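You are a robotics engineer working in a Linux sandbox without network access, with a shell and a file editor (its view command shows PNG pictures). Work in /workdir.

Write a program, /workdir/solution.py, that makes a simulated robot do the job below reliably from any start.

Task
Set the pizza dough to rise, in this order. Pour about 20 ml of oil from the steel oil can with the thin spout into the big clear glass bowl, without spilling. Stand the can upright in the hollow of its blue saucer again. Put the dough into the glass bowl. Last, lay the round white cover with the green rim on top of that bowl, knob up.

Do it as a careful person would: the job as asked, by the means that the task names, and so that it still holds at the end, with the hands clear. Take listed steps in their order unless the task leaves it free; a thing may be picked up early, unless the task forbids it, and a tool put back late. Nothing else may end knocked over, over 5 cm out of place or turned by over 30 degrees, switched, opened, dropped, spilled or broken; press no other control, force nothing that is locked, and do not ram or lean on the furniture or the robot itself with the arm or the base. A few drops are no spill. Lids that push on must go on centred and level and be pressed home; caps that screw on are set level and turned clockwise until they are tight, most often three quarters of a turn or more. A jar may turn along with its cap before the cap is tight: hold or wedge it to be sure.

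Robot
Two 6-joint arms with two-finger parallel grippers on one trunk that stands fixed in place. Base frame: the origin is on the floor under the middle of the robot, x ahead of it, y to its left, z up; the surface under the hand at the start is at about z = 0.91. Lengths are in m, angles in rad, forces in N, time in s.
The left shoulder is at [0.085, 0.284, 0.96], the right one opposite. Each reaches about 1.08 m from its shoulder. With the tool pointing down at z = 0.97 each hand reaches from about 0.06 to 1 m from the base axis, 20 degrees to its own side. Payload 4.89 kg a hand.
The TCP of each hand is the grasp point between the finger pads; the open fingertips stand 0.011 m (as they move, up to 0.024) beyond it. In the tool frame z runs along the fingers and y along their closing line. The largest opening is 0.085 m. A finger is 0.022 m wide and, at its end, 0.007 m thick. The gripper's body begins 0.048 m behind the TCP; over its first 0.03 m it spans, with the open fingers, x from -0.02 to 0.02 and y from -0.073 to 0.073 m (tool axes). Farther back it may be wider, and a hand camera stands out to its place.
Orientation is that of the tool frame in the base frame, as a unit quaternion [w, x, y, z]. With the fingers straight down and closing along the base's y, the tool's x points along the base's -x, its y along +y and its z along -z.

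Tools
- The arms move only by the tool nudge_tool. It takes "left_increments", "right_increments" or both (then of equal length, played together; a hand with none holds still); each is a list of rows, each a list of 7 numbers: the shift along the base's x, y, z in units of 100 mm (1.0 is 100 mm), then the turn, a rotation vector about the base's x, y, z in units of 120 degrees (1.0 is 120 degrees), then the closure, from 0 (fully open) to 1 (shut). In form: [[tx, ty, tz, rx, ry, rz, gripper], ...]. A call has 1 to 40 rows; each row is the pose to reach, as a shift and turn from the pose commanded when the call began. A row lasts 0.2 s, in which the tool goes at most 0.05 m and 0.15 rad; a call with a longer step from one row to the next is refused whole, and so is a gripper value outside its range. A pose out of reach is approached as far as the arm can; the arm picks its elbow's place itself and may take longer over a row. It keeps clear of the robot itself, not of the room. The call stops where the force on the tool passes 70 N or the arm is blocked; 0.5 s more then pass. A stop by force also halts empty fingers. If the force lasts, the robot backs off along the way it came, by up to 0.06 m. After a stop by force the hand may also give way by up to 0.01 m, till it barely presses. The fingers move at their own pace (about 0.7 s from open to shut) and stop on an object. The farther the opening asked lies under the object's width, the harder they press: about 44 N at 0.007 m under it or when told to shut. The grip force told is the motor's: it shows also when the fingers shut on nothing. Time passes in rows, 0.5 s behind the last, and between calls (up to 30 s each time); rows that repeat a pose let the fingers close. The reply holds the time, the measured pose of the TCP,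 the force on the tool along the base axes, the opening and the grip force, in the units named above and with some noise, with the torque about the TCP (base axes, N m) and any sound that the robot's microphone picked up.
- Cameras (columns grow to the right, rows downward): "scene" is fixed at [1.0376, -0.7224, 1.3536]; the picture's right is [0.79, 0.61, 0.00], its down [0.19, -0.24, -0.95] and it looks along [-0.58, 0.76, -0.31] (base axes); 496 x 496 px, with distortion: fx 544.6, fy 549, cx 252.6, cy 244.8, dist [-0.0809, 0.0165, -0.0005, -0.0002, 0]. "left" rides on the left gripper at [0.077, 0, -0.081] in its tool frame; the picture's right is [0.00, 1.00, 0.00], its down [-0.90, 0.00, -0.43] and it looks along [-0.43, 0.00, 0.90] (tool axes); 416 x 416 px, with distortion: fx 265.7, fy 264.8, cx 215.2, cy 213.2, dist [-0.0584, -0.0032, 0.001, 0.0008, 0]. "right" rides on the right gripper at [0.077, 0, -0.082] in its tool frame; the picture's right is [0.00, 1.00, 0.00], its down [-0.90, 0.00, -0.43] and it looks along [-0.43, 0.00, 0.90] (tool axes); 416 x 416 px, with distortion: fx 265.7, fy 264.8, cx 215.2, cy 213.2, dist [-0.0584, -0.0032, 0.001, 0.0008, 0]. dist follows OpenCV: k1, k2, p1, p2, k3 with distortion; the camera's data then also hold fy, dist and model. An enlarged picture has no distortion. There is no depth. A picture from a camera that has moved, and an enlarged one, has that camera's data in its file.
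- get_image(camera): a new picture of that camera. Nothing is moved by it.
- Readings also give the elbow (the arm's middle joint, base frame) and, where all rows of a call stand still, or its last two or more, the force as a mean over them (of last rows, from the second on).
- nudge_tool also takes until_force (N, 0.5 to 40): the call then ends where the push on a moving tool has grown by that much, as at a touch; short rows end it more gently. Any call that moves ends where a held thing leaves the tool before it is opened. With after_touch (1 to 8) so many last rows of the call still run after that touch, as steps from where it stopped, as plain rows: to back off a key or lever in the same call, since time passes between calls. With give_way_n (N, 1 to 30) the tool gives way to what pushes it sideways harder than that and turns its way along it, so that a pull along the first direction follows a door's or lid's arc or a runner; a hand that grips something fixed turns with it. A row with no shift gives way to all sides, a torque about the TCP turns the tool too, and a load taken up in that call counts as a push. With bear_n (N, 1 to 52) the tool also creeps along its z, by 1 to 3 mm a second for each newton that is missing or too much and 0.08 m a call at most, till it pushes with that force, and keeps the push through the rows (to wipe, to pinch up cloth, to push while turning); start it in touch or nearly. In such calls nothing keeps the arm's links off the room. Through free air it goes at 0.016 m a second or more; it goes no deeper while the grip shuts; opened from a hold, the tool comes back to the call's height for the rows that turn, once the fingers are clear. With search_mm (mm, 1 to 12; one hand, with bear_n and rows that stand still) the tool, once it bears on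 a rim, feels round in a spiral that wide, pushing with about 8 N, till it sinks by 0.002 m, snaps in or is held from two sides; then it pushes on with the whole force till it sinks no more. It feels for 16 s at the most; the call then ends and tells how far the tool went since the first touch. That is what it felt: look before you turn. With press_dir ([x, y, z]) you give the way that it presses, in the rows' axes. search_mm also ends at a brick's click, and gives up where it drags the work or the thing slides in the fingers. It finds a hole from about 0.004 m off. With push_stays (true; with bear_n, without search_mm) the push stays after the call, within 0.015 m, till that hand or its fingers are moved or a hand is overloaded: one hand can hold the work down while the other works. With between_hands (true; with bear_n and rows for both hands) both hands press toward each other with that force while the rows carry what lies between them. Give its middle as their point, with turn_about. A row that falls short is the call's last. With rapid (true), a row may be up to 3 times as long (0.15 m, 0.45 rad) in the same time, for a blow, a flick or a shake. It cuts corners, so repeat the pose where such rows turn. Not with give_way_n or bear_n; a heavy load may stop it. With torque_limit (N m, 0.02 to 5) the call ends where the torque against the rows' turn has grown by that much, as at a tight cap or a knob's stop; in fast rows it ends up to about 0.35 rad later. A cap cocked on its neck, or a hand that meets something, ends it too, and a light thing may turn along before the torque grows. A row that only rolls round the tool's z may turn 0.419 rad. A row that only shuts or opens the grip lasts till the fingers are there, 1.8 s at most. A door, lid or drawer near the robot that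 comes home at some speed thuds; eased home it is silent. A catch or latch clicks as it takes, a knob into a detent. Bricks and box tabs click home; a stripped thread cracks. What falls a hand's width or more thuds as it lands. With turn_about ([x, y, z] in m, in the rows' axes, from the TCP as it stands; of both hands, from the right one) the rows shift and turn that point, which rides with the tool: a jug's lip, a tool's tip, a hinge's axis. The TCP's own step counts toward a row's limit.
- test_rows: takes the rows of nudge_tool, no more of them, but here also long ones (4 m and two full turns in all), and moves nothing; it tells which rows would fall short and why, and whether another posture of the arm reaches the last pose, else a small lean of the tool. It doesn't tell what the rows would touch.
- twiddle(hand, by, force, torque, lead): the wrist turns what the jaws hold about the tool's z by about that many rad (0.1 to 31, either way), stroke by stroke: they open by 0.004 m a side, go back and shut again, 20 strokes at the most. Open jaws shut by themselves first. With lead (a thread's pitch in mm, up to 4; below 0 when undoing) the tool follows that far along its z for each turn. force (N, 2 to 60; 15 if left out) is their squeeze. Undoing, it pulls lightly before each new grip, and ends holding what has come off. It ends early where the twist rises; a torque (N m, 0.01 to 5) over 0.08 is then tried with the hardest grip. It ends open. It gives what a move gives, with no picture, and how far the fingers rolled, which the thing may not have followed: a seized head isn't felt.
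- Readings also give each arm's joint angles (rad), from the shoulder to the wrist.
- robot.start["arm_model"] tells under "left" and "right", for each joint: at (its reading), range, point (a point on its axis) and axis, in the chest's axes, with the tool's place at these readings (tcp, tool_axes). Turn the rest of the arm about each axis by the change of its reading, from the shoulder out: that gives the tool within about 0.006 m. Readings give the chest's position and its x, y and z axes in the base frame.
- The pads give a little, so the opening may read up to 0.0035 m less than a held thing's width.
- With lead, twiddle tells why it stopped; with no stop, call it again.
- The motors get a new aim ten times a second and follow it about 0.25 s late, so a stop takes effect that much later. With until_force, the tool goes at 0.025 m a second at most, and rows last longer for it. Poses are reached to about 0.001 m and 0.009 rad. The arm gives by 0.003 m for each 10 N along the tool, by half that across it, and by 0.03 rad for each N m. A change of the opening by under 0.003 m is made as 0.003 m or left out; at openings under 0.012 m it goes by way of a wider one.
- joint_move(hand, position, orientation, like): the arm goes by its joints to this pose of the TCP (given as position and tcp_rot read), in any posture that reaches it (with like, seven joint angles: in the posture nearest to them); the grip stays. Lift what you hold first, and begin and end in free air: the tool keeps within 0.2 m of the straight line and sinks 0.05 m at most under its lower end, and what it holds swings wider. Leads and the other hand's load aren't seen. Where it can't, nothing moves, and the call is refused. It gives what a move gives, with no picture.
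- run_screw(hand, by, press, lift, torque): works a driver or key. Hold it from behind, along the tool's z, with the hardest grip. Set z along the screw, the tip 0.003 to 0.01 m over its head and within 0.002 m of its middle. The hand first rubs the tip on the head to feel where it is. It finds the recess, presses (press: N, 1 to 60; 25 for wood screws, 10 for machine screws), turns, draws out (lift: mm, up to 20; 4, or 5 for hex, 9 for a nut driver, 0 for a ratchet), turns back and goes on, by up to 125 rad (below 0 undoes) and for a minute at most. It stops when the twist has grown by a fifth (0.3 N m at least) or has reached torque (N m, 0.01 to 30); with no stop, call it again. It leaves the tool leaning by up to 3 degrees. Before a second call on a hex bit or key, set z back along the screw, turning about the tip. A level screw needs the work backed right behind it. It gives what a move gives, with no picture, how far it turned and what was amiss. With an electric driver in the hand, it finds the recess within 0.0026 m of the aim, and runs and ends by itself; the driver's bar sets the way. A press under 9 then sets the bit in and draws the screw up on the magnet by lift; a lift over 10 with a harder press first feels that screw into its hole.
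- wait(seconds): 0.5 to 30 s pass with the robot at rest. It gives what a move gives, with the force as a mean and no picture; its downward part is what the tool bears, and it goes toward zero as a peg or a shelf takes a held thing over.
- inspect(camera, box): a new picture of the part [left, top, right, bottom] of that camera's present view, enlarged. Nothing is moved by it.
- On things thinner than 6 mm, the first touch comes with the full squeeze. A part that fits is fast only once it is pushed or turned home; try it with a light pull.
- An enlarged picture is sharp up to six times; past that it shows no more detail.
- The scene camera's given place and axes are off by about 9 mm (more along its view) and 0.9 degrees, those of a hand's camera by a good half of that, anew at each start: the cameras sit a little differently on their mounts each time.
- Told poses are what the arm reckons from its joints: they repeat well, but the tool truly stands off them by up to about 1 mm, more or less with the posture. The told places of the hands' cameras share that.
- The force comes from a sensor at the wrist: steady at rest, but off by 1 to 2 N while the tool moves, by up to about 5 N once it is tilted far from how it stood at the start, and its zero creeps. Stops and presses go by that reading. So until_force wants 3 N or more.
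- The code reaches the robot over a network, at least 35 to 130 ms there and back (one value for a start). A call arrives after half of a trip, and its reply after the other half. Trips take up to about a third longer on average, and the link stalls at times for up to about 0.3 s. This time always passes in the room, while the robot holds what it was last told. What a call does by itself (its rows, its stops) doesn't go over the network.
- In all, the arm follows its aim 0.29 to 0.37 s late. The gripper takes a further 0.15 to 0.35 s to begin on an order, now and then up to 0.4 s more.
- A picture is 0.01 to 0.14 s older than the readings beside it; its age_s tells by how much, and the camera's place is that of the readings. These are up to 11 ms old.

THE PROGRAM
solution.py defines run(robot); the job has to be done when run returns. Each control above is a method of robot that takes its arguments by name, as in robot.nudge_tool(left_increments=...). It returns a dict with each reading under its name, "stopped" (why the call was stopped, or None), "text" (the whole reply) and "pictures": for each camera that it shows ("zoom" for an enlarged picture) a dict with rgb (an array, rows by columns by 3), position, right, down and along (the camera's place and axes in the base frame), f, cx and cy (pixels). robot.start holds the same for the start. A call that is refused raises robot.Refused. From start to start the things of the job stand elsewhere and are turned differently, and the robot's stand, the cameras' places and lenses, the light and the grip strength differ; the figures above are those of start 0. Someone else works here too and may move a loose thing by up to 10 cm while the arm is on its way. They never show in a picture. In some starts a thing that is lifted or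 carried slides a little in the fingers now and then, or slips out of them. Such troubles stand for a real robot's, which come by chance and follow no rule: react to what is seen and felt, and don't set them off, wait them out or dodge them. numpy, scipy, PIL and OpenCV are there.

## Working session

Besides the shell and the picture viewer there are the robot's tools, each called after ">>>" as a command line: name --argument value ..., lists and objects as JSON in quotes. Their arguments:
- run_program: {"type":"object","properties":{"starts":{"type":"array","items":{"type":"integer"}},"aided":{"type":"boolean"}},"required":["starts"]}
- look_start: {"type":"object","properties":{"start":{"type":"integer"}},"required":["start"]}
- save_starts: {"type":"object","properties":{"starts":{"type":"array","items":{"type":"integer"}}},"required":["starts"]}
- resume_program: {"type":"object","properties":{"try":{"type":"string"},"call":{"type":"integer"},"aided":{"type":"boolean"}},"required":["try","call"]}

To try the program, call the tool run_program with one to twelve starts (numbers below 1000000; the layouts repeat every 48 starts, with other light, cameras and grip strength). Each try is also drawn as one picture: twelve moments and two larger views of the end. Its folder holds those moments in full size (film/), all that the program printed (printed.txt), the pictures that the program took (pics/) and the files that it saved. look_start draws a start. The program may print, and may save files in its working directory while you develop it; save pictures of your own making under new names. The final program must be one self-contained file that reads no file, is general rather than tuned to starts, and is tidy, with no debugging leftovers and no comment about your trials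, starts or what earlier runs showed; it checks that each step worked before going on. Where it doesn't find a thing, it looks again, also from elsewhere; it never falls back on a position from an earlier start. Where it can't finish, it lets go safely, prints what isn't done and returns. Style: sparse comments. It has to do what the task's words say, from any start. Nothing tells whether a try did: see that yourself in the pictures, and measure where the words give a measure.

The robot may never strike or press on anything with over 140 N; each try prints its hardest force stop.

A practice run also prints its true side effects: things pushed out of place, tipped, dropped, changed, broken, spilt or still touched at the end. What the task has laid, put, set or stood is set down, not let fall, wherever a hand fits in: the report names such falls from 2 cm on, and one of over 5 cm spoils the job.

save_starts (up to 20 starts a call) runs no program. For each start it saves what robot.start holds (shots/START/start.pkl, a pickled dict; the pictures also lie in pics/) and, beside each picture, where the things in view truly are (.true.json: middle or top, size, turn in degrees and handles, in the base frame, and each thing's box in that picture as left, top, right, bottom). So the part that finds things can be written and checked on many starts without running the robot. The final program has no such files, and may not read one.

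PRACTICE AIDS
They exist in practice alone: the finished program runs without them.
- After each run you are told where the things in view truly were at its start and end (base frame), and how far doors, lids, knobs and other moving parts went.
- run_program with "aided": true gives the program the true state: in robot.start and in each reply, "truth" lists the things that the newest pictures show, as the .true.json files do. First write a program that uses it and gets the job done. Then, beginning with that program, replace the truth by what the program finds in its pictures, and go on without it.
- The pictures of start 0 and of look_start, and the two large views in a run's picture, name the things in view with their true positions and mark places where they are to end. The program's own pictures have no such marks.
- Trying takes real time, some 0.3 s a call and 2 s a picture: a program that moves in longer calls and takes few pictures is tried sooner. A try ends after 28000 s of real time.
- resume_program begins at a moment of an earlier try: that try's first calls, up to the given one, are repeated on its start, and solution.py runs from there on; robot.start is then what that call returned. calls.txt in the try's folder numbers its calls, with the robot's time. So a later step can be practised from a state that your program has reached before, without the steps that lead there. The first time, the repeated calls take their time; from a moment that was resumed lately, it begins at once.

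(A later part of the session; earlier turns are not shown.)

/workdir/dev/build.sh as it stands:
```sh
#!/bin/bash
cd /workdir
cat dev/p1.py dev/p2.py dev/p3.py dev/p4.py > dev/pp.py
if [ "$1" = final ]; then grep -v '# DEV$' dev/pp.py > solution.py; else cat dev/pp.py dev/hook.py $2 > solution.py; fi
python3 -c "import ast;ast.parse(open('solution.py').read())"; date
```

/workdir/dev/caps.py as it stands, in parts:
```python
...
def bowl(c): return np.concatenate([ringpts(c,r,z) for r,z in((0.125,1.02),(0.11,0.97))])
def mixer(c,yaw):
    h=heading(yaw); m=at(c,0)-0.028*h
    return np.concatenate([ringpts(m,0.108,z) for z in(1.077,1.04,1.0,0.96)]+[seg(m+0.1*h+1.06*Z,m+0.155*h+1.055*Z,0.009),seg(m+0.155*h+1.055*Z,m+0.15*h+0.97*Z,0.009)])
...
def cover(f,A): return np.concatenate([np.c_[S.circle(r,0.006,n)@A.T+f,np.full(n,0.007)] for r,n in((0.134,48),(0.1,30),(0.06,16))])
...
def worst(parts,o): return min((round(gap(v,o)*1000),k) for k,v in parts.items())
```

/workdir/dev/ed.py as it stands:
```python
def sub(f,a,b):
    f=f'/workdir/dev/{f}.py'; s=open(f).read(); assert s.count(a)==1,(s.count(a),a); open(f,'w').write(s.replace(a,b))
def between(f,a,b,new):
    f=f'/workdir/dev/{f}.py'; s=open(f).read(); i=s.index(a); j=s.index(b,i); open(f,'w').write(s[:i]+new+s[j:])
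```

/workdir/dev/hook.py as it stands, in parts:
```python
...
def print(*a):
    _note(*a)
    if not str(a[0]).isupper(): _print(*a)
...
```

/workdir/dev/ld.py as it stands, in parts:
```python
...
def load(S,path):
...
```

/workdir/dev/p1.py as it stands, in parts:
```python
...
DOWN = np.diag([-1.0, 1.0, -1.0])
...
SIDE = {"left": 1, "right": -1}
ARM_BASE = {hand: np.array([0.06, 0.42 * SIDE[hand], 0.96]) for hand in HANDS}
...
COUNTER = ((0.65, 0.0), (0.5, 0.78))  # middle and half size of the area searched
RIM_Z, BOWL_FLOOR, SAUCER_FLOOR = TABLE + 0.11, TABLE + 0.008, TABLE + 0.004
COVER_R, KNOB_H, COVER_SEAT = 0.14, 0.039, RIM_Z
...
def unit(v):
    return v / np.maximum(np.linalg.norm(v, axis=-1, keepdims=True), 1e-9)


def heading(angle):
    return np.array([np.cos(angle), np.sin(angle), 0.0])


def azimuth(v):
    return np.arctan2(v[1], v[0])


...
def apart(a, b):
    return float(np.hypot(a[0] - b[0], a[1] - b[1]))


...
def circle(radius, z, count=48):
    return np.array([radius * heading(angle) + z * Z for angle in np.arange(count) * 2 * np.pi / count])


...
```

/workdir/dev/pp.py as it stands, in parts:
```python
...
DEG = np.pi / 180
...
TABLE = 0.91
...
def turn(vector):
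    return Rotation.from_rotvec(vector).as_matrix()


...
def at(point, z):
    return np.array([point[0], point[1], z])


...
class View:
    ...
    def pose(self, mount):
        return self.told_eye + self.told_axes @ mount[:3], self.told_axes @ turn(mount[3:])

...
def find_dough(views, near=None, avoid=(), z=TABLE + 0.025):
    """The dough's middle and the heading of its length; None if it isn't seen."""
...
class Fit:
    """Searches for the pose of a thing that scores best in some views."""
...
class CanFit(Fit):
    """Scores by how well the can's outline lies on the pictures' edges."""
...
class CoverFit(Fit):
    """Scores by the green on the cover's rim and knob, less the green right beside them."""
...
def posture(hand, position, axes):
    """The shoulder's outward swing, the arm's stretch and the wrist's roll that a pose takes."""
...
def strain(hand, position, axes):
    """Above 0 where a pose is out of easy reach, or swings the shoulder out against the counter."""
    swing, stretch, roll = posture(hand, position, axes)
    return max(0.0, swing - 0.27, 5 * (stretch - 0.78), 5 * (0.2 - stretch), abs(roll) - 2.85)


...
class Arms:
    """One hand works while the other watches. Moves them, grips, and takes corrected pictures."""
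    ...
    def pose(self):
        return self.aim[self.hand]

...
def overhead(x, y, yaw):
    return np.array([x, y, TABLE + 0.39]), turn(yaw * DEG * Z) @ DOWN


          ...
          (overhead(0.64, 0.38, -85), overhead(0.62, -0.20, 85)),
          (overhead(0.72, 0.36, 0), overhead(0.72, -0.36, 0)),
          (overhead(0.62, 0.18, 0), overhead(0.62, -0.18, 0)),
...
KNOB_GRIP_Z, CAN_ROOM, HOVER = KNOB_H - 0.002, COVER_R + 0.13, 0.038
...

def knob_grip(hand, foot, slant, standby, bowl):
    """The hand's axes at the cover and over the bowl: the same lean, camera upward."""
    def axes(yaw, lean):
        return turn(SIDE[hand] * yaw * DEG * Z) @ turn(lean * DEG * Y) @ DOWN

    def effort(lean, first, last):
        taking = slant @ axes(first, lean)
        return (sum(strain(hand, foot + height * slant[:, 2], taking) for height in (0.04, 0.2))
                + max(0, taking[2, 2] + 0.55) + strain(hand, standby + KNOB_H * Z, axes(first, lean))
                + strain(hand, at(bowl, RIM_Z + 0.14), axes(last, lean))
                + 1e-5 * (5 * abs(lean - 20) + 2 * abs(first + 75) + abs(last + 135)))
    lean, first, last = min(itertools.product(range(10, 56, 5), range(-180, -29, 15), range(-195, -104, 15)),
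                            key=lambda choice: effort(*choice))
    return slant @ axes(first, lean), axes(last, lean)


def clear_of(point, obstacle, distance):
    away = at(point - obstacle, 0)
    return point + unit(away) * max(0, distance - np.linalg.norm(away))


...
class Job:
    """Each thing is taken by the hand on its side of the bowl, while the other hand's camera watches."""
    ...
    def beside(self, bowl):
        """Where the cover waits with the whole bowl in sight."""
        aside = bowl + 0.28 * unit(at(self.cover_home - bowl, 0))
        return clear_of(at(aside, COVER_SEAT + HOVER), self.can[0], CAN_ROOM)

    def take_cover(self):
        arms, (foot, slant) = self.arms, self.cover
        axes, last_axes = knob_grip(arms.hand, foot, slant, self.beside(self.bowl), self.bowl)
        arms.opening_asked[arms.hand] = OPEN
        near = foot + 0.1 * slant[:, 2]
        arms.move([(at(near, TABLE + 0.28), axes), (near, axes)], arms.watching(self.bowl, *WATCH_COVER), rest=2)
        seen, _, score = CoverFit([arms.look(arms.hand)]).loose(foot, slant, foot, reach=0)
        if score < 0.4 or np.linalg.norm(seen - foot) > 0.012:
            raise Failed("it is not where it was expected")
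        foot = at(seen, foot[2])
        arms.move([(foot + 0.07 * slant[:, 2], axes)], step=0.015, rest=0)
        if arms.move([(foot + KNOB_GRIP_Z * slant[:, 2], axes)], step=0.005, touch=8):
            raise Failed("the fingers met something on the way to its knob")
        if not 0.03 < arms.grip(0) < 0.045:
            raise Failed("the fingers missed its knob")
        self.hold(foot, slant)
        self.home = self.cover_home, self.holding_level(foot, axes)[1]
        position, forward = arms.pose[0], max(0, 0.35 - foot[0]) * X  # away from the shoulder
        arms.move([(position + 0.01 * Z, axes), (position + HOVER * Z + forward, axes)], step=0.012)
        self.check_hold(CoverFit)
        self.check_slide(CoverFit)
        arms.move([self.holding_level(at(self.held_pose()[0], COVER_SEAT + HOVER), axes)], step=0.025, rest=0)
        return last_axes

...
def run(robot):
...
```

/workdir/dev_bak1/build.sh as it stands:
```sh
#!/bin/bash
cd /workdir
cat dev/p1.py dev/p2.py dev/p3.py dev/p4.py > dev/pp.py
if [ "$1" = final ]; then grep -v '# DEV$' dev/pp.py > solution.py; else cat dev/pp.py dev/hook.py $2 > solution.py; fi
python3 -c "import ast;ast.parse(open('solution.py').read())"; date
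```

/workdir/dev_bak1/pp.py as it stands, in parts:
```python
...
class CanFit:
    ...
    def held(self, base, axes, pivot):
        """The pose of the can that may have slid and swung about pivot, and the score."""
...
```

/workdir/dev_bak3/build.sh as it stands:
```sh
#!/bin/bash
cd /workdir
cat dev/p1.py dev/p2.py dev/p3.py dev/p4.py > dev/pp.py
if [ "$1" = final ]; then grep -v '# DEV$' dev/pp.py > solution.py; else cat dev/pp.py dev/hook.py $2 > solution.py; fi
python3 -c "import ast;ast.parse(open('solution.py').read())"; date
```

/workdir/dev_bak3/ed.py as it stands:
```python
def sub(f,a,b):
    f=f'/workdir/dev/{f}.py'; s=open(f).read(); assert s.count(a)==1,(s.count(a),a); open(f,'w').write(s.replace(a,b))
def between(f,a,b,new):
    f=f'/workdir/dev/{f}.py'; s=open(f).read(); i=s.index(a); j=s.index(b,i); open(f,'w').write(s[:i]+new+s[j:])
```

```bash
cd /workdir/dev; cat > dry.py <<'E'
import os; os.environ['OMP_NUM_THREADS']='1'; os.environ['OPENBLAS_NUM_THREADS']='1'
import sys,json,types,traceback,numpy as np, pp as S, caps as C
from pp import at,DEG,Z,TABLE
W=types.SimpleNamespace()
class Fake:
    class Refused(Exception): pass
    def __init__(s):
        s.p={'left':(np.array([.43,.25,1.27]),S.DOWN),'right':(np.array([.4,-.15,1.27]),S.DOWN)}; s.w=dict(left=.085,right=.085); s.t=0; s.held=None
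        s.start=s.state(); ca=np.array([[0,1,0],[-0.9026,0,-0.4305],[-0.4305,0,0.9026]])
        s.start['pictures']={h:dict(rgb=np.zeros((416,416,3)),f=265,cx=215,cy=213,position=p+a@[.077,0,-.081],right=a@ca[0],down=a@ca[1],along=a@ca[2]) for h,(p,a) in s.p.items()}
    def state(s,stop=None):
        o=dict(stopped=stop,clock=s.t)
        for h,(p,a) in s.p.items():
            q=S.Rotation.from_matrix(a).as_quat(); o.update({h+'_position':p,h+'_tcp_rot':[q[3],*q[:3]],h+'_grip_width':s.w[h],h+'_ft_force':[0,0,-6*bool(s.held)]})
        return o
    def nudge_tool(s,until_force=None,**k):
        p0=dict(s.p); j=W.job; hand=j.arms.hand; n=len(next(iter(k.values()))); s.t+=0.2*n+1
        where='/'.join(f.name for f in traceback.extract_stack() if f.filename.endswith('pp.py') and f.name not in('run','attempt','move','shift','grip'))
        for i in range(n):
            for key,rows in k.items():
                h=key.split('_')[0]; r=np.array(rows[i]); s.p[h]=(p0[h][0]+r[:3]/10,S.turn(r[3:6]*120*DEG)@p0[h][1])
                if h==hand:
                    if r[6]==1 and not s.held: f,a=W.pose[j.thing]; s.held=((f-s.p[h][0])@s.p[h][1],s.p[h][1].T@a)
                    if r[6]<1: s.held=None
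                    s.w[h]=dict(can=.061,dough=.02,cover=.038)[j.thing] if s.held else .085*(1-r[6])
            if s.held: p,a=s.p[hand]; W.pose[j.thing]=(p+a@s.held[0],a@s.held[1])
            if i%2==0 or i==n-1: s.check(where,hand,j.thing)
            if until_force and s.held and W.pose[j.thing][0][2]<dict(can=.9145,dough=.92,cover=1.0205)[j.thing]: return s.state('as was asked')
        return s.state()
    def check(s,where,hand,thing):
        def rec(key,v,part=''):
            if v<W.res.get(key,(1e9,))[0]: W.res[key]=(v,part,where)
        A={h:C.arm(h,*s.p[h]) for h in S.HANDS}; O=dict(mixer=W.M,bowl=W.B,can=C.can(*W.pose['can']),cover=C.cover(*W.pose['cover']))
        for h in S.HANDS:
            role='W' if h==hand else 'o'
            rec(role+'strain',40-round(1000*S.strain(h,*s.p[h])/3),str(np.round(S.posture(h,*s.p[h]),2)))
            for n,o in O.items():
                parts={k:v for k,v in A[h].items() if not(h==hand and n==thing and k in('fingers','cam'))}
                rec(f'{role}-{n}',*C.worst(parts,o))
            rec(role+'-table',*min((round(1000*(v[:,2]-v[:,3]-TABLE).min()),k) for k,v in A[h].items() if k not in('upper','fingers')))
        rec('arms',*C.worst(A['left'],np.concatenate(list(A['right'].values()))))
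        if s.held and thing!='dough':
            for n in O:
                if n!=thing and not(n=='bowl' and thing=='cover'): rec(f'{thing}-{n}',round(1000*C.gap(O[thing],O[n]))+10)
class FV:
    camera='left'; screens=()
    def correct(s,m): pass
S.Arms.look=S.Arms.zoom=lambda *a,**k:FV()
S.calibrate=lambda v:({h:np.zeros(6) for h in S.HANDS},999 if len(v)>=8 else 0)
S.find_round=lambda v,rings,*a,**k:(W.saucer if rings is S.SAUCER else W.bowl,0.5)
S.find_dough=lambda *a,**k:(at(W.pose['dough'][0],.935),np.pi/2)
S.find_things=lambda v:dict(bowl=W.bowl,saucer=W.saucer,cover=W.pose['cover'],dough=S.find_dough())
S.Fit.__init__=lambda s,v:None
S.CanFit.standing=S.CanFit.loose=lambda *a,**k:(*W.pose['can'],1)
S.CoverFit.loose=lambda *a,**k:(*W.pose['cover'],1)
def pg(*a):
    W.oil+=3*(W.pose['can'][1][2,2]<np.cos(74*DEG)); return W.oil
S.puddle_gain=pg; S.print=lambda *a:print(*a) if a[0].startswith(('Trou','Not')) else None
_i=S.Job.__init__
def init(s,r): _i(s,r); W.job=s
S.Job.__init__=init
def one(a):
    name,c,b,v,s=a; c=np.array(c)
    W.saucer,W.bowl,W.oil,W.res=at(c,TABLE),at(b,TABLE),0,{}
    yaw=0 if s>0 else np.pi
    W.pose=dict(can=(at(c,.914),S.turn((yaw-114*DEG)*Z)),cover=(at(v,TABLE),np.eye(3)),dough=(at(c+s*np.array([-.097,-.549]),TABLE-.035),np.eye(3)))
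    W.M=C.mixer(c+s*np.array([.174,.266]),yaw-82*DEG); W.B=C.bowl(b)
    S.run(Fake())
    return f'{name} b{np.round(b,2)} c{np.round(v,2)}: '+'; '.join(f"{k} {x[0]} {x[1]} @{'/'.join(x[2].split('/')[-2:])}" for k,x in W.res.items() if x[0]<LIM)
if __name__=='__main__':
    LAY=json.load(open('lay.json')); LIM=int(sys.argv[2]); J=[]
    for n,(c,b,v,s) in LAY.items():
        if len(sys.argv)>3 and n not in sys.argv[3:]: continue
        if sys.argv[1]=='real': J.append((n,c,b,v,s))
        else:
            k=np.array(eval(sys.argv[1])); J.append((n,k,k-s*(np.array(b)-c),k-s*(np.array(v)-c),-1))
    from multiprocessing import Pool
    for r in Pool(2).imap(one,J): print(r)
E
time python3 dry.py real 30
```

```text
1 b[ 0.57 -0.08] c[0.41 0.28]: Wstrain 5 [0.1 0.8 0.1] @survey; W-can 25 flange @oil_bowl/take_can; ostrain 5 [ 0.1  0.8 -0.1] @survey
11 b[ 0.38 -0.07] c[0.31 0.42]: Wstrain 5 [0.1 0.8 0.1] @survey; W-can 25 flange @oil_bowl/take_can; W-cover 3 upper @pour/tip; ostrain 5 [ 0.1  0.8 -0.1] @survey
13 b[ 0.48 -0.08] c[0.44 0.38]: Wstrain 5 [0.1 0.8 0.1] @survey; W-can 25 flange @oil_bowl/take_can; ostrain 5 [ 0.1  0.8 -0.1] @survey
14 b[0.61 0.02] c[0.38 0.5 ]: Wstrain 5 [0.1 0.8 0.1] @survey; W-can 25 flange @oil_bowl/take_can; ostrain 5 [ 0.1  0.8 -0.1] @survey
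15 b[ 0.71 -0.04] c[0.34 0.23]: Wstrain -2 [-0.54  0.81  2.1 ] @place_cover; W-can 25 flange @oil_bowl/take_can; ostrain 5 [ 0.1  0.8 -0.1] @survey
16 b[ 0.43 -0.  ] c[0.35 0.39]: Wstrain 5 [0.1 0.8 0.1] @survey; W-can 25 flange @oil_bowl/take_can; ostrain 5 [ 0.1  0.8 -0.1] @survey
17 b[ 0.38 -0.  ] c[0.4  0.45]: Wstrain 5 [0.1 0.8 0.1] @survey; W-can 25 flange @oil_bowl/take_can; ostrain 5 [ 0.1  0.8 -0.1] @survey
4 b[ 0.71 -0.05] c[0.3  0.36]: Wstrain 5 [0.1 0.8 0.1] @survey; W-can 25 flange @oil_bowl/take_can; ostrain 5 [ 0.1  0.8 -0.1] @survey
5 b[0.73 0.09] c[0.36 0.5 ]: Wstrain 5 [0.1 0.8 0.1] @survey; W-bowl 24 cam @place_dough; W-can 25 flange @oil_bowl/take_can; ostrain 5 [ 0.1  0.8 -0.1] @survey
8 b[ 0.63 -0.06] c[0.4  0.36]: Wstrain 5 [0.1 0.8 0.1] @survey; W-can 25 flange @oil_bowl/take_can; ostrain 5 [ 0.1  0.8 -0.1] @survey
9 b[0.72 0.02] c[0.37 0.12]: Wstrain 5 [0.1 0.8 0.1] @survey; W-can 25 flange @oil_bowl/take_can; ostrain 5 [ 0.1  0.8 -0.1] @survey
10 b[0.55 0.03] c[0.44 0.52]: Wstrain 5 [0.1 0.8 0.1] @survey; W-can 25 flange @oil_bowl/take_can; ostrain 5 [ 0.1  0.8 -0.1] @survey
0 b[0.59 0.03] c[0.39 0.42]: Wstrain 5 [0.1 0.8 0.1] @survey; W-can 25 flange @oil_bowl/take_can; ostrain 5 [ 0.1  0.8 -0.1] @survey
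18 b[ 0.44 -0.  ] c[0.32 0.34]: Wstrain 5 [0.1 0.8 0.1] @survey; W-can 25 flange @oil_bowl/take_can; ostrain 5 [ 0.1  0.8 -0.1] @survey
19 b[0.42 0.02] c[0.35 0.41]: Wstrain 5 [0.1 0.8 0.1] @survey; W-can 25 flange @oil_bowl/take_can; ostrain 5 [ 0.1  0.8 -0.1] @survey
2 b[ 0.44 -0.02] c[0.39 0.45]: Wstrain 5 [0.1 0.8 0.1] @survey; W-can 25 flange @oil_bowl/take_can; ostrain 5 [ 0.1  0.8 -0.1] @survey
3 b[ 0.74 -0.  ] c[0.36 0.48]: Wstrain -13 [-0.55  0.81  1.85] @place_cover; W-can 25 flange @oil_bowl/take_can; ostrain 5 [ 0.1  0.8 -0.1] @survey
6 b[ 0.48 -0.  ] c[0.34 0.38]: Wstrain 5 [0.1 0.8 0.1] @survey; W-can 25 flange @oil_bowl/take_can; ostrain 5 [ 0.1  0.8 -0.1] @survey
12 b[ 0.73 -0.02] c[0.32 0.19]: Wstrain -15 [-0.51  0.81  2.13] @place_cover; W-can 25 flange @oil_bowl/take_can; ostrain 5 [ 0.1  0.8 -0.1] @survey
24 b[ 0.66 -0.02] c[0.31 0.12]: Wstrain 5 [0.1 0.8 0.1] @survey; W-can 25 flange @oil_bowl/take_can; ostrain 5 [ 0.1  0.8 -0.1] @survey
27 b[ 0.72 -0.02] c[0.43 0.37]: Wstrain -4 [-0.52  0.81  2.13] @place_cover; W-can 25 flange @oil_bowl/take_can; ostrain 5 [ 0.1  0.8 -0.1] @survey
29 b[0.55 0.02] c[0.35 0.49]: Wstrain 5 [0.1 0.8 0.1] @survey; W-can 25 flange @oil_bowl/take_can; ostrain 5 [ 0.1  0.8 -0.1] @survey
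30 b[ 0.37 -0.08] c[0.39 0.32]: Wstrain 5 [0.1 0.8 0.1] @survey; W-can 25 flange @oil_bowl/take_can; ostrain 5 [ 0.1  0.8 -0.1] @survey
20 b[ 0.49 -0.08] c[0.38 0.29]: Wstrain 5 [0.1 0.8 0.1] @survey; W-can 25 flange @oil_bowl/take_can; ostrain 5 [ 0.1  0.8 -0.1] @survey
21 b[0.81 0.01] c[0.42 0.19]: Wstrain -13 [-0.33  0.81 -0.27] @place_dough; W-bowl 18 cam @place_dough; W-can 25 flange @oil_bowl/take_can; ostrain 5 [ 0.1  0.8 -0.1] @survey
22 b[0.66 0.04] c[0.4  0.61]: Wstrain 5 [0.1 0.8 0.1] @survey; W-can 25 flange @oil_bowl/take_can; ostrain 5 [ 0.1  0.8 -0.1] @survey
23 b[ 0.57 -0.01] c[0.44 0.32]: Wstrain 5 [0.1 0.8 0.1] @survey; W-can 25 flange @oil_bowl/take_can; ostrain 5 [ 0.1  0.8 -0.1] @survey
25 b[0.56 0.07] c[ 0.95 -0.38]: Wstrain 5 [0.1 0.8 0.1] @survey; W-mixer 29 upper @place_cover/set_down; W-bowl 29 cam @oil_bowl/take_can; W-can 25 flange @oil_bowl/take_can; ostrain 5 [ 0.1  0.8 -0.1] @survey
26 b[0.35 0.04] c[0.36 0.39]: Wstrain 5 [0.1 0.8 0.1] @survey; W-can 25 flange @oil_bowl/take_can; ostrain 5 [ 0.1  0.8 -0.1] @survey
28 b[ 0.77 -0.02] c[0.36 0.5 ]: Wstrain 5 [0.1 0.8 0.1] @survey; W-can 25 flange @oil_bowl/take_can; ostrain 5 [ 0.1  0.8 -0.1] @survey
31 b[0.76 0.11] c[ 0.84 -0.43]: Wstrain -5 [-0.58  0.81 -2.63] @place_cover; W-mixer 19 fore @place_cover/take_cover; W-can 25 flange @oil_bowl/take_can; ostrain 5 [ 0.1  0.8 -0.1] @survey
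real	0m21.318s
user	0m41.010s
sys	0m0.150s
```

```bash
cd /workdir/dev; python3 - <<'E'
from ed import *
sub('p4','(overhead(0.72, 0.36, 0), overhead(0.72, -0.36, 0))','(overhead(0.70, 0.36, 0), overhead(0.70, -0.36, 0))')
s=open('dry.py').read()
s=s.replace("k in('fingers','cam'))}","k in('fingers','cam','flange'))}").replace("40-round(1000*S.strain(h,*s.p[h])/3)","round(min(1000*(0.845-S.posture(h,*s.p[h])[1]),300*(0.42-S.posture(h,*s.p[h])[0]),300*(3.15-abs(S.posture(h,*s.p[h])[2]))))")
s=s.replace("_i=S.Job.__init__","""_k=S.knob_grip
def kg(*a):
    r=_k(*a); W.kg=[round(np.arccos(-r[0][2,2])/DEG)]+[round(S.SIDE[a[0]]*S.azimuth(-x[:,0])/DEG) for x in r]; return r
S.knob_grip=kg
_i=S.Job.__init__""").replace("{np.round(v,2)}: ","{np.round(v,2)} {W.kg}: ")
open('dry.py','w').write(s)
E
./build.sh; python3 dry.py "(0.635,-0.178)" 32
```

```text
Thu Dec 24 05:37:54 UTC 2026
1 b[0.78 0.13] c[ 0.94 -0.23] [45, -135, -180]: Wstrain 28 [-0.2   0.82 -1.69] @place_cover/take_cover; W-mixer 8 upper @place_cover/take_cover; W-can 6 wrist2 @place_cover/take_cover
11 b[0.87 0.12] c[ 0.94 -0.37] [55, -135, -180]: W-mixer -25 upper @pour/tip; W-bowl 24 cam @place_dough; W-can 19 wrist2 @set_down/hover
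13 b[0.87 0.13] c[ 0.91 -0.33] [55, -135, -180]: W-mixer -26 upper @pour/tip; W-bowl 24 cam @place_dough; W-can -20 wrist2 @place_cover/take_cover
14 b[0.69 0.13] c[ 0.92 -0.35] [35, -150, -165]: 
15 b[0.59 0.14] c[ 0.96 -0.13] [40, -165, -150]: W-mixer 4 upper @place_cover/take_cover; W-can 1 wrist2 @place_cover/take_cover
16 b[0.87 0.1 ] c[ 0.95 -0.29] [55, -135, -180]: Wstrain 30 [-0.2   0.81  0.14] @place_dough; W-mixer -22 upper @pour/tip; W-bowl 18 cam @place_dough; W-can 14 wrist2 @place_cover/take_cover
17 b[0.92 0.1 ] c[ 0.9  -0.35] [50, -135, 165]: Wstrain -11 [-0.19  0.86  0.16] @place_dough; W-mixer -43 upper @pour/tip; W-bowl 0 cam @place_dough; W-can -8 fore @place_cover/set_down; ostrain 20 [-0.13  0.83  0.32] @place_cover/take_cover
4 b[0.54 0.1 ] c[ 0.94 -0.31] [35, -150, -135]: W-mixer 27 upper @set_down/hover
5 b[0.57 0.06] c[ 0.94 -0.35] [35, -150, -135]: W-mixer 27 upper @place_cover/set_down
8 b[0.67 0.11] c[ 0.9  -0.31] [30, -150, -150]: W-mixer 20 upper @place_cover/set_down; W-can 25 wrist2 @place_cover/take_cover
9 b[0.58 0.08] c[ 0.93 -0.02] [50, -165, -135]: W-mixer -18 upper @place_cover/take_cover; W-bowl -34 wrist2 @place_cover/take_cover; W-can -59 fore @place_cover/take_cover
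10 b[0.8  0.07] c[ 0.91 -0.42] [35, -135, -180]: W-mixer 26 upper @pour/tip
0 b[0.71 0.07] c[ 0.91 -0.32] [25, -150, -165]: W-mixer 29 upper @place_cover/set_down
18 b[0.81 0.1 ] c[ 0.92 -0.24] [40, -135, -180]: Wstrain 25 [-0.16  0.82 -1.73] @place_cover/take_cover; W-mixer 14 upper @pour/tip; W-can 6 wrist2 @place_cover/take_cover
19 b[0.83 0.08] c[ 0.9  -0.31] [40, -135, -180]: W-mixer 10 upper @pour/tip; W-bowl 24 cam @place_dough; W-can -10 wrist2 @place_cover/take_cover
2 b[0.86 0.12] c[ 0.91 -0.35] [55, -135, -180]: W-mixer -21 upper @pour/tip; W-bowl 24 cam @place_dough; W-can -8 wrist2 @place_cover/take_cover
3 b[0.56 0.1 ] c[ 0.94 -0.38] [35, -150, -135]: W-mixer 24 upper @place_cover/set_down
6 b[0.77 0.1 ] c[ 0.91 -0.28] [30, -150, -180]: W-mixer 29 upper @place_cover; W-can 14 wrist2 @place_cover/take_cover
12 b[0.52 0.12] c[ 0.93 -0.09] [40, -165, -135]: W-mixer 9 upper @place_cover/take_cover; W-can -22 fore @place_cover/take_cover
24 b[0.59 0.07] c[ 0.94 -0.07] [45, -165, -135]: W-mixer -9 upper @place_cover/take_cover; W-bowl 4 wrist2 @place_cover/take_cover; W-can -41 fore @place_cover/take_cover
27 b[0.62 0.12] c[ 0.92 -0.27] [35, -150, -150]: W-mixer 26 upper @place_cover/set_down; W-can -1 wrist2 @place_cover/take_cover
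29 b[0.76 0.08] c[ 0.95 -0.39] [25, -150, -180]: Wstrain 31 [ 0.    0.81 -2.28] @place_cover/take_cover; W-mixer 29 upper @place_cover/set_down
30 b[0.93 0.18] c[ 0.91 -0.22] [55, -150, 165]: Wstrain -23 [-0.54  0.87 -2.98] @place_cover; W-mixer -57 elbow @pour/tip; W-bowl 9 cam @place_dough/let_go; W-can -30 wrist2 @place_cover/take_cover
20 b[0.81 0.13] c[ 0.92 -0.24] [45, -135, -180]: Wstrain 27 [-0.19  0.82 -1.7 ] @place_cover/take_cover; W-mixer 7 upper @pour/tip; W-can 1 wrist2 @place_cover/take_cover
21 b[0.54 0.09] c[ 0.93 -0.09] [40, -165, -135]: W-mixer 9 upper @place_cover/take_cover; W-can -22 fore @place_cover/take_cover
22 b[0.69 0.11] c[ 0.95 -0.46] [30, -150, -165]: W-mixer 28 upper @place_cover/set_down
23 b[0.78 0.11] c[ 0.91 -0.22] [40, -135, -180]: W-mixer 25 upper @set_down/hover; W-can -7 wrist2 @place_cover/take_cover
25 b[0.56 0.07] c[ 0.95 -0.38] [35, -150, -135]: W-mixer 29 upper @place_cover/set_down; W-bowl 29 cam @oil_bowl/take_can
26 b[0.95 0.11] c[ 0.94 -0.24] [55, -135, 165]: Wstrain -28 [-0.17  0.87  0.17] @place_dough; W-mixer -50 elbow @pour/tip; W-bowl -5 cam @place_dough; W-can -28 fore @place_cover/set_down; ostrain 2 [-0.12  0.84  0.34] @place_cover/take_cover
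28 b[0.53 0.07] c[ 0.94 -0.45] [35, -150, -135]: W-mixer 22 upper @place_cover/set_down; W-bowl 26 cam @oil_bowl/take_can
31 b[0.76 0.11] c[ 0.84 -0.43] [30, -150, -180]: W-mixer 19 fore @place_cover/take_cover
```

```bash
cd /workdir/dev; python3 - <<'E'
from ed import *
sub('p3','''    return max(0.0, swing - 0.27, 5 * (stretch - 0.78), 5 * (0.2 - stretch), abs(roll) - 2.85)
''','''    return max(0.0, swing - 0.27, 5 * (stretch - 0.78), 40 * (stretch - 0.8), 5 * (0.2 - stretch), abs(roll) - 2.85)


def links(hand, position, axes):
    """Points along the upper arm, the forearm and the wrist."""
    swing, stretch, _ = posture(hand, position, axes)
    base, normal = ARM_BASE[hand], heading(SIDE[hand] * swing + np.pi / 2)
    out, wrist = 0.13 * SIDE[hand] * normal, position - 0.242 * axes[:, 2]
    link = unit(np.cross(axes[:, 2], normal))
    span = wrist - 0.1 * link + out - base
    elbow = base + 0.52 * span + np.cross(unit(span), normal) * np.sqrt(max(0.817 ** 2 - stretch ** 2, 0)) / 2
    joints = base + out, elbow + out, elbow, base + span, wrist - 0.12 * link, wrist, position - 0.1 * axes[:, 2]
    return np.concatenate([np.linspace(a, b, 16) for a, b in zip(joints, joints[1:])])


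def crowding(hand, position, axes, obstacles):
    """Above 0 where the arm nears an obstacle (top, radius), or passes low over the rest of the counter."""
    points = links(hand, position, axes)
    passing = (points[:, 0] > 0.34) & (np.linalg.norm((points - position)[:, :2], axis=1) > 0.26)
    gaps = [points[passing, 2] - CLUTTER_Z]
    for top, radius in obstacles:
        outside = np.linalg.norm((points - top)[:, :2], axis=1) - radius
        gaps.append(np.hypot(outside.clip(0), (points[:, 2] - top[2]).clip(0)))
    return 100 * max(0.0, 0.11 - np.concatenate(gaps).min()) ** 2
''')
sub('p1','RIM_Z, BOWL_FLOOR,','CLUTTER_Z = TABLE + 0.17  # how high other kitchenware may stand\nRIM_Z, BOWL_FLOOR,')
between('p4','def knob_grip','def clear_of','''def knob_grip(hand, foot, slant, standby, bowl, can):
    """The hand's axes at the cover and over the bowl: the same lean, camera upward."""
    obstacles = (at(bowl, RIM_Z), 0.125), (can + 0.16 * Z, 0.08), (can + 0.21 * Z, 0.02)

    def axes(yaw, lean):
        return turn(SIDE[hand] * yaw * DEG * Z) @ turn(lean * DEG * Y) @ DOWN

    def effort(hand_axes, *feet):
        poses = [(hand, point + KNOB_GRIP_Z * Z, hand_axes) for point in feet]
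        return sum(strain(*pose) + crowding(*pose, obstacles) for pose in poses)

    def taking(yaw, lean):
        leaning = slant @ axes(yaw, lean)
        return (effort(leaning, foot, foot + 0.16 * slant[:, 2]) + max(0, leaning[2, 2] + 0.55)
                + effort(axes(yaw, lean), standby) + 2e-5 * abs(yaw + 75) + 5e-5 * abs(lean - 20))

    def laying(yaw, lean):
        return effort(axes(yaw, lean), at(bowl, COVER_SEAT), at(bowl, COVER_SEAT + 0.1)) + 1e-5 * abs(yaw + 135)

    choices = [(min((taking(yaw, lean), yaw) for yaw in range(-195, -29, 15)),
                min((laying(yaw, lean), yaw) for yaw in range(-195, -104, 15)), lean) for lean in range(10, 56, 5)]
    (_, first), (_, last), lean = min(choices, key=lambda choice: choice[0][0] + choice[1][0])
    return slant @ axes(first, lean), axes(last, lean)


''')
sub('p4','self.beside(self.bowl), self.bowl)','self.beside(self.bowl), self.bowl, self.can[0])')
between('p4','        aside = bowl + 0.28','    def take_cover','''        return min(at(bowl, 0) + circle(0.28, COVER_SEAT + HOVER),
                   key=lambda place: (apart(place, self.can[0]) < CAN_ROOM, apart(place, self.cover_home)))

''')
E
./build.sh; python3 dry.py real 32 | cut -c1-150; python3 dry.py "(0.635,-0.178)" 28 1 14 15 4 5 8 9 10 0 18 3 6 12 24 27 29 20 22 23 28
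```

```text
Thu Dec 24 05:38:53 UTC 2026
1 b[ 0.57 -0.08] c[0.41 0.28] [20, -75, -135]: 
11 b[ 0.38 -0.07] c[0.31 0.42] [20, -75, -135]: W-cover 3 upper @pour/tip
13 b[ 0.48 -0.08] c[0.44 0.38] [20, -75, -135]: 
14 b[0.61 0.02] c[0.38 0.5 ] [30, -75, -135]: 
15 b[ 0.71 -0.04] c[0.34 0.23] [20, -75, -150]: 
16 b[ 0.43 -0.  ] c[0.35 0.39] [20, -75, -135]: 
17 b[ 0.38 -0.  ] c[0.4  0.45] [20, -75, -135]: 
4 b[ 0.71 -0.05] c[0.3  0.36] [20, -75, -150]: Wstrain 31 [-0.56  0.81  2.08] @place_cover
5 b[0.73 0.09] c[0.36 0.5 ] [35, -75, -135]: W-bowl 24 cam @place_dough
8 b[ 0.63 -0.06] c[0.4  0.36] [20, -75, -135]: 
9 b[0.72 0.02] c[0.37 0.12] [20, -75, -135]: 
10 b[0.55 0.03] c[0.44 0.52] [30, -75, -135]: 
0 b[0.59 0.03] c[0.39 0.42] [20, -75, -135]: 
18 b[ 0.44 -0.  ] c[0.32 0.34] [20, -75, -135]: 
19 b[0.42 0.02] c[0.35 0.41] [20, -75, -135]: 
2 b[ 0.44 -0.02] c[0.39 0.45] [20, -75, -135]: 
3 b[ 0.74 -0.  ] c[0.36 0.48] [30, -75, -135]: 
6 b[ 0.48 -0.  ] c[0.34 0.38] [20, -75, -135]: 
12 b[ 0.73 -0.02] c[0.32 0.19] [20, -75, -150]: 
24 b[ 0.66 -0.02] c[0.31 0.12] [20, -75, -135]: 
27 b[ 0.72 -0.02] c[0.43 0.37] [20, -75, -150]: 
29 b[0.55 0.02] c[0.35 0.49] [30, -75, -135]: 
30 b[ 0.37 -0.08] c[0.39 0.32] [20, -75, -135]: 
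20 b[ 0.49 -0.08] c[0.38 0.29] [20, -75, -135]: 
21 b[0.81 0.01] c[0.42 0.19] [25, -75, -165]: W-bowl 18 cam @place_dough
22 b[0.66 0.04] c[0.4  0.61] [55, -75, -135]: Wstrain 26 [0.33 0.45 1.69] @place_cover/take_cover
23 b[ 0.57 -0.01] c[0.44 0.32] [20, -75, -135]: 
25 b[0.56 0.07] c[ 0.95 -0.38] [20, 165, -135]: Wstrain 24 [0.13 0.82 2.64] @place_cover/take_cover; W-mixer 29 upper @set_down/hover; W-bowl 29 cam @
26 b[0.35 0.04] c[0.36 0.39] [20, -75, -135]: 
28 b[ 0.77 -0.02] c[0.36 0.5 ] [35, -75, -150]: 
31 b[0.76 0.11] c[ 0.84 -0.43] [25, 165, -180]: Wstrain 20 [-0.57  0.83 -2.62] @place_cover; W-mixer 6 upper @place_cover
1 b[0.78 0.13] c[ 0.94 -0.23] [25, -165, 165]: Wstrain 10 [-0.55  0.83 -2.88] @place_cover; W-mixer -6 upper @place_cover
14 b[0.69 0.13] c[ 0.92 -0.35] [20, 165, -180]: Wstrain 4 [-0.26  0.79  3.14] @set_down/hover
15 b[0.59 0.14] c[ 0.96 -0.13] [35, -165, -150]: Wstrain 25 [-0.26  0.82 -2.57] @place_cover/take_cover; W-mixer -14 upper @place_cover/take_cover; W-can 13 wrist2 @place_cover/take_cover
4 b[0.54 0.1 ] c[ 0.94 -0.31] [20, -165, -135]: Wstrain 17 [-0.    0.83 -2.89] @place_cover/take_cover; W-mixer 17 upper @set_down/hover
5 b[0.57 0.06] c[ 0.94 -0.35] [20, 165, -135]: W-mixer 15 upper @set_down/hover
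8 b[0.67 0.11] c[ 0.9  -0.31] [25, -165, -150]: W-mixer 21 upper @set_down/hover
9 b[0.58 0.08] c[ 0.93 -0.02] [35, -180, -135]: Wstrain 24 [-0.34  0.82 -2.73] @place_cover/take_cover; W-mixer -18 upper @place_cover/take_cover; W-can -29 fore @place_cover/take_cover
10 b[0.8  0.07] c[ 0.91 -0.42] [25, -150, -180]: Wstrain 14 [-0.49  0.83 -2.69] @place_cover; W-mixer -1 upper @place_cover
0 b[0.71 0.07] c[ 0.91 -0.32] [20, 165, -165]: Wstrain 24 [-0.18  0.78  3.07] @set_down/hover
18 b[0.81 0.1 ] c[ 0.92 -0.24] [30, -150, 165]: Wstrain 26 [-0.5   0.82 -2.93] @place_cover; W-mixer -5 upper @place_cover; W-can 8 wrist2 @place_cover/take_cover
3 b[0.56 0.1 ] c[ 0.94 -0.38] [20, 165, -135]: 
6 b[0.77 0.1 ] c[ 0.91 -0.28] [25, -165, -180]: Wstrain 18 [-0.55  0.83 -2.64] @place_cover; W-mixer 4 upper @place_cover
12 b[0.52 0.12] c[ 0.93 -0.09] [25, -180, -135]: Wstrain 13 [-0.26  0.83 -2.78] @place_cover/take_cover; W-mixer -26 upper @place_cover/take_cover; W-can 21 wrist2 @place_cover/take_cover
24 b[0.59 0.07] c[ 0.94 -0.07] [35, -180, -135]: W-mixer -6 upper @place_cover/take_cover; W-can -4 wrist2 @place_cover/take_cover
27 b[0.62 0.12] c[ 0.92 -0.27] [25, -165, -150]: W-mixer 18 upper @set_down/hover
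29 b[0.76 0.08] c[ 0.95 -0.39] [30, -150, -165]: W-mixer 15 upper @set_down/hover
20 b[0.81 0.13] c[ 0.92 -0.24] [35, -150, 165]: W-mixer 7 upper @pour/tip; W-can -5 wrist2 @place_cover/take_cover
22 b[0.69 0.11] c[ 0.95 -0.46] [25, 165, -165]: Wstrain 4 [-0.26  0.79  3.14] @set_down/hover; W-mixer 26 upper @set_down/hover
23 b[0.78 0.11] c[ 0.91 -0.22] [25, -165, 165]: Wstrain 22 [-0.52  0.82 -2.91] @place_cover; W-mixer 1 upper @place_cover; W-can 7 wrist2 @place_cover/take_cover
28 b[0.53 0.07] c[ 0.94 -0.45] [20, 165, -135]: W-bowl 26 cam @oil_bowl/take_can
```

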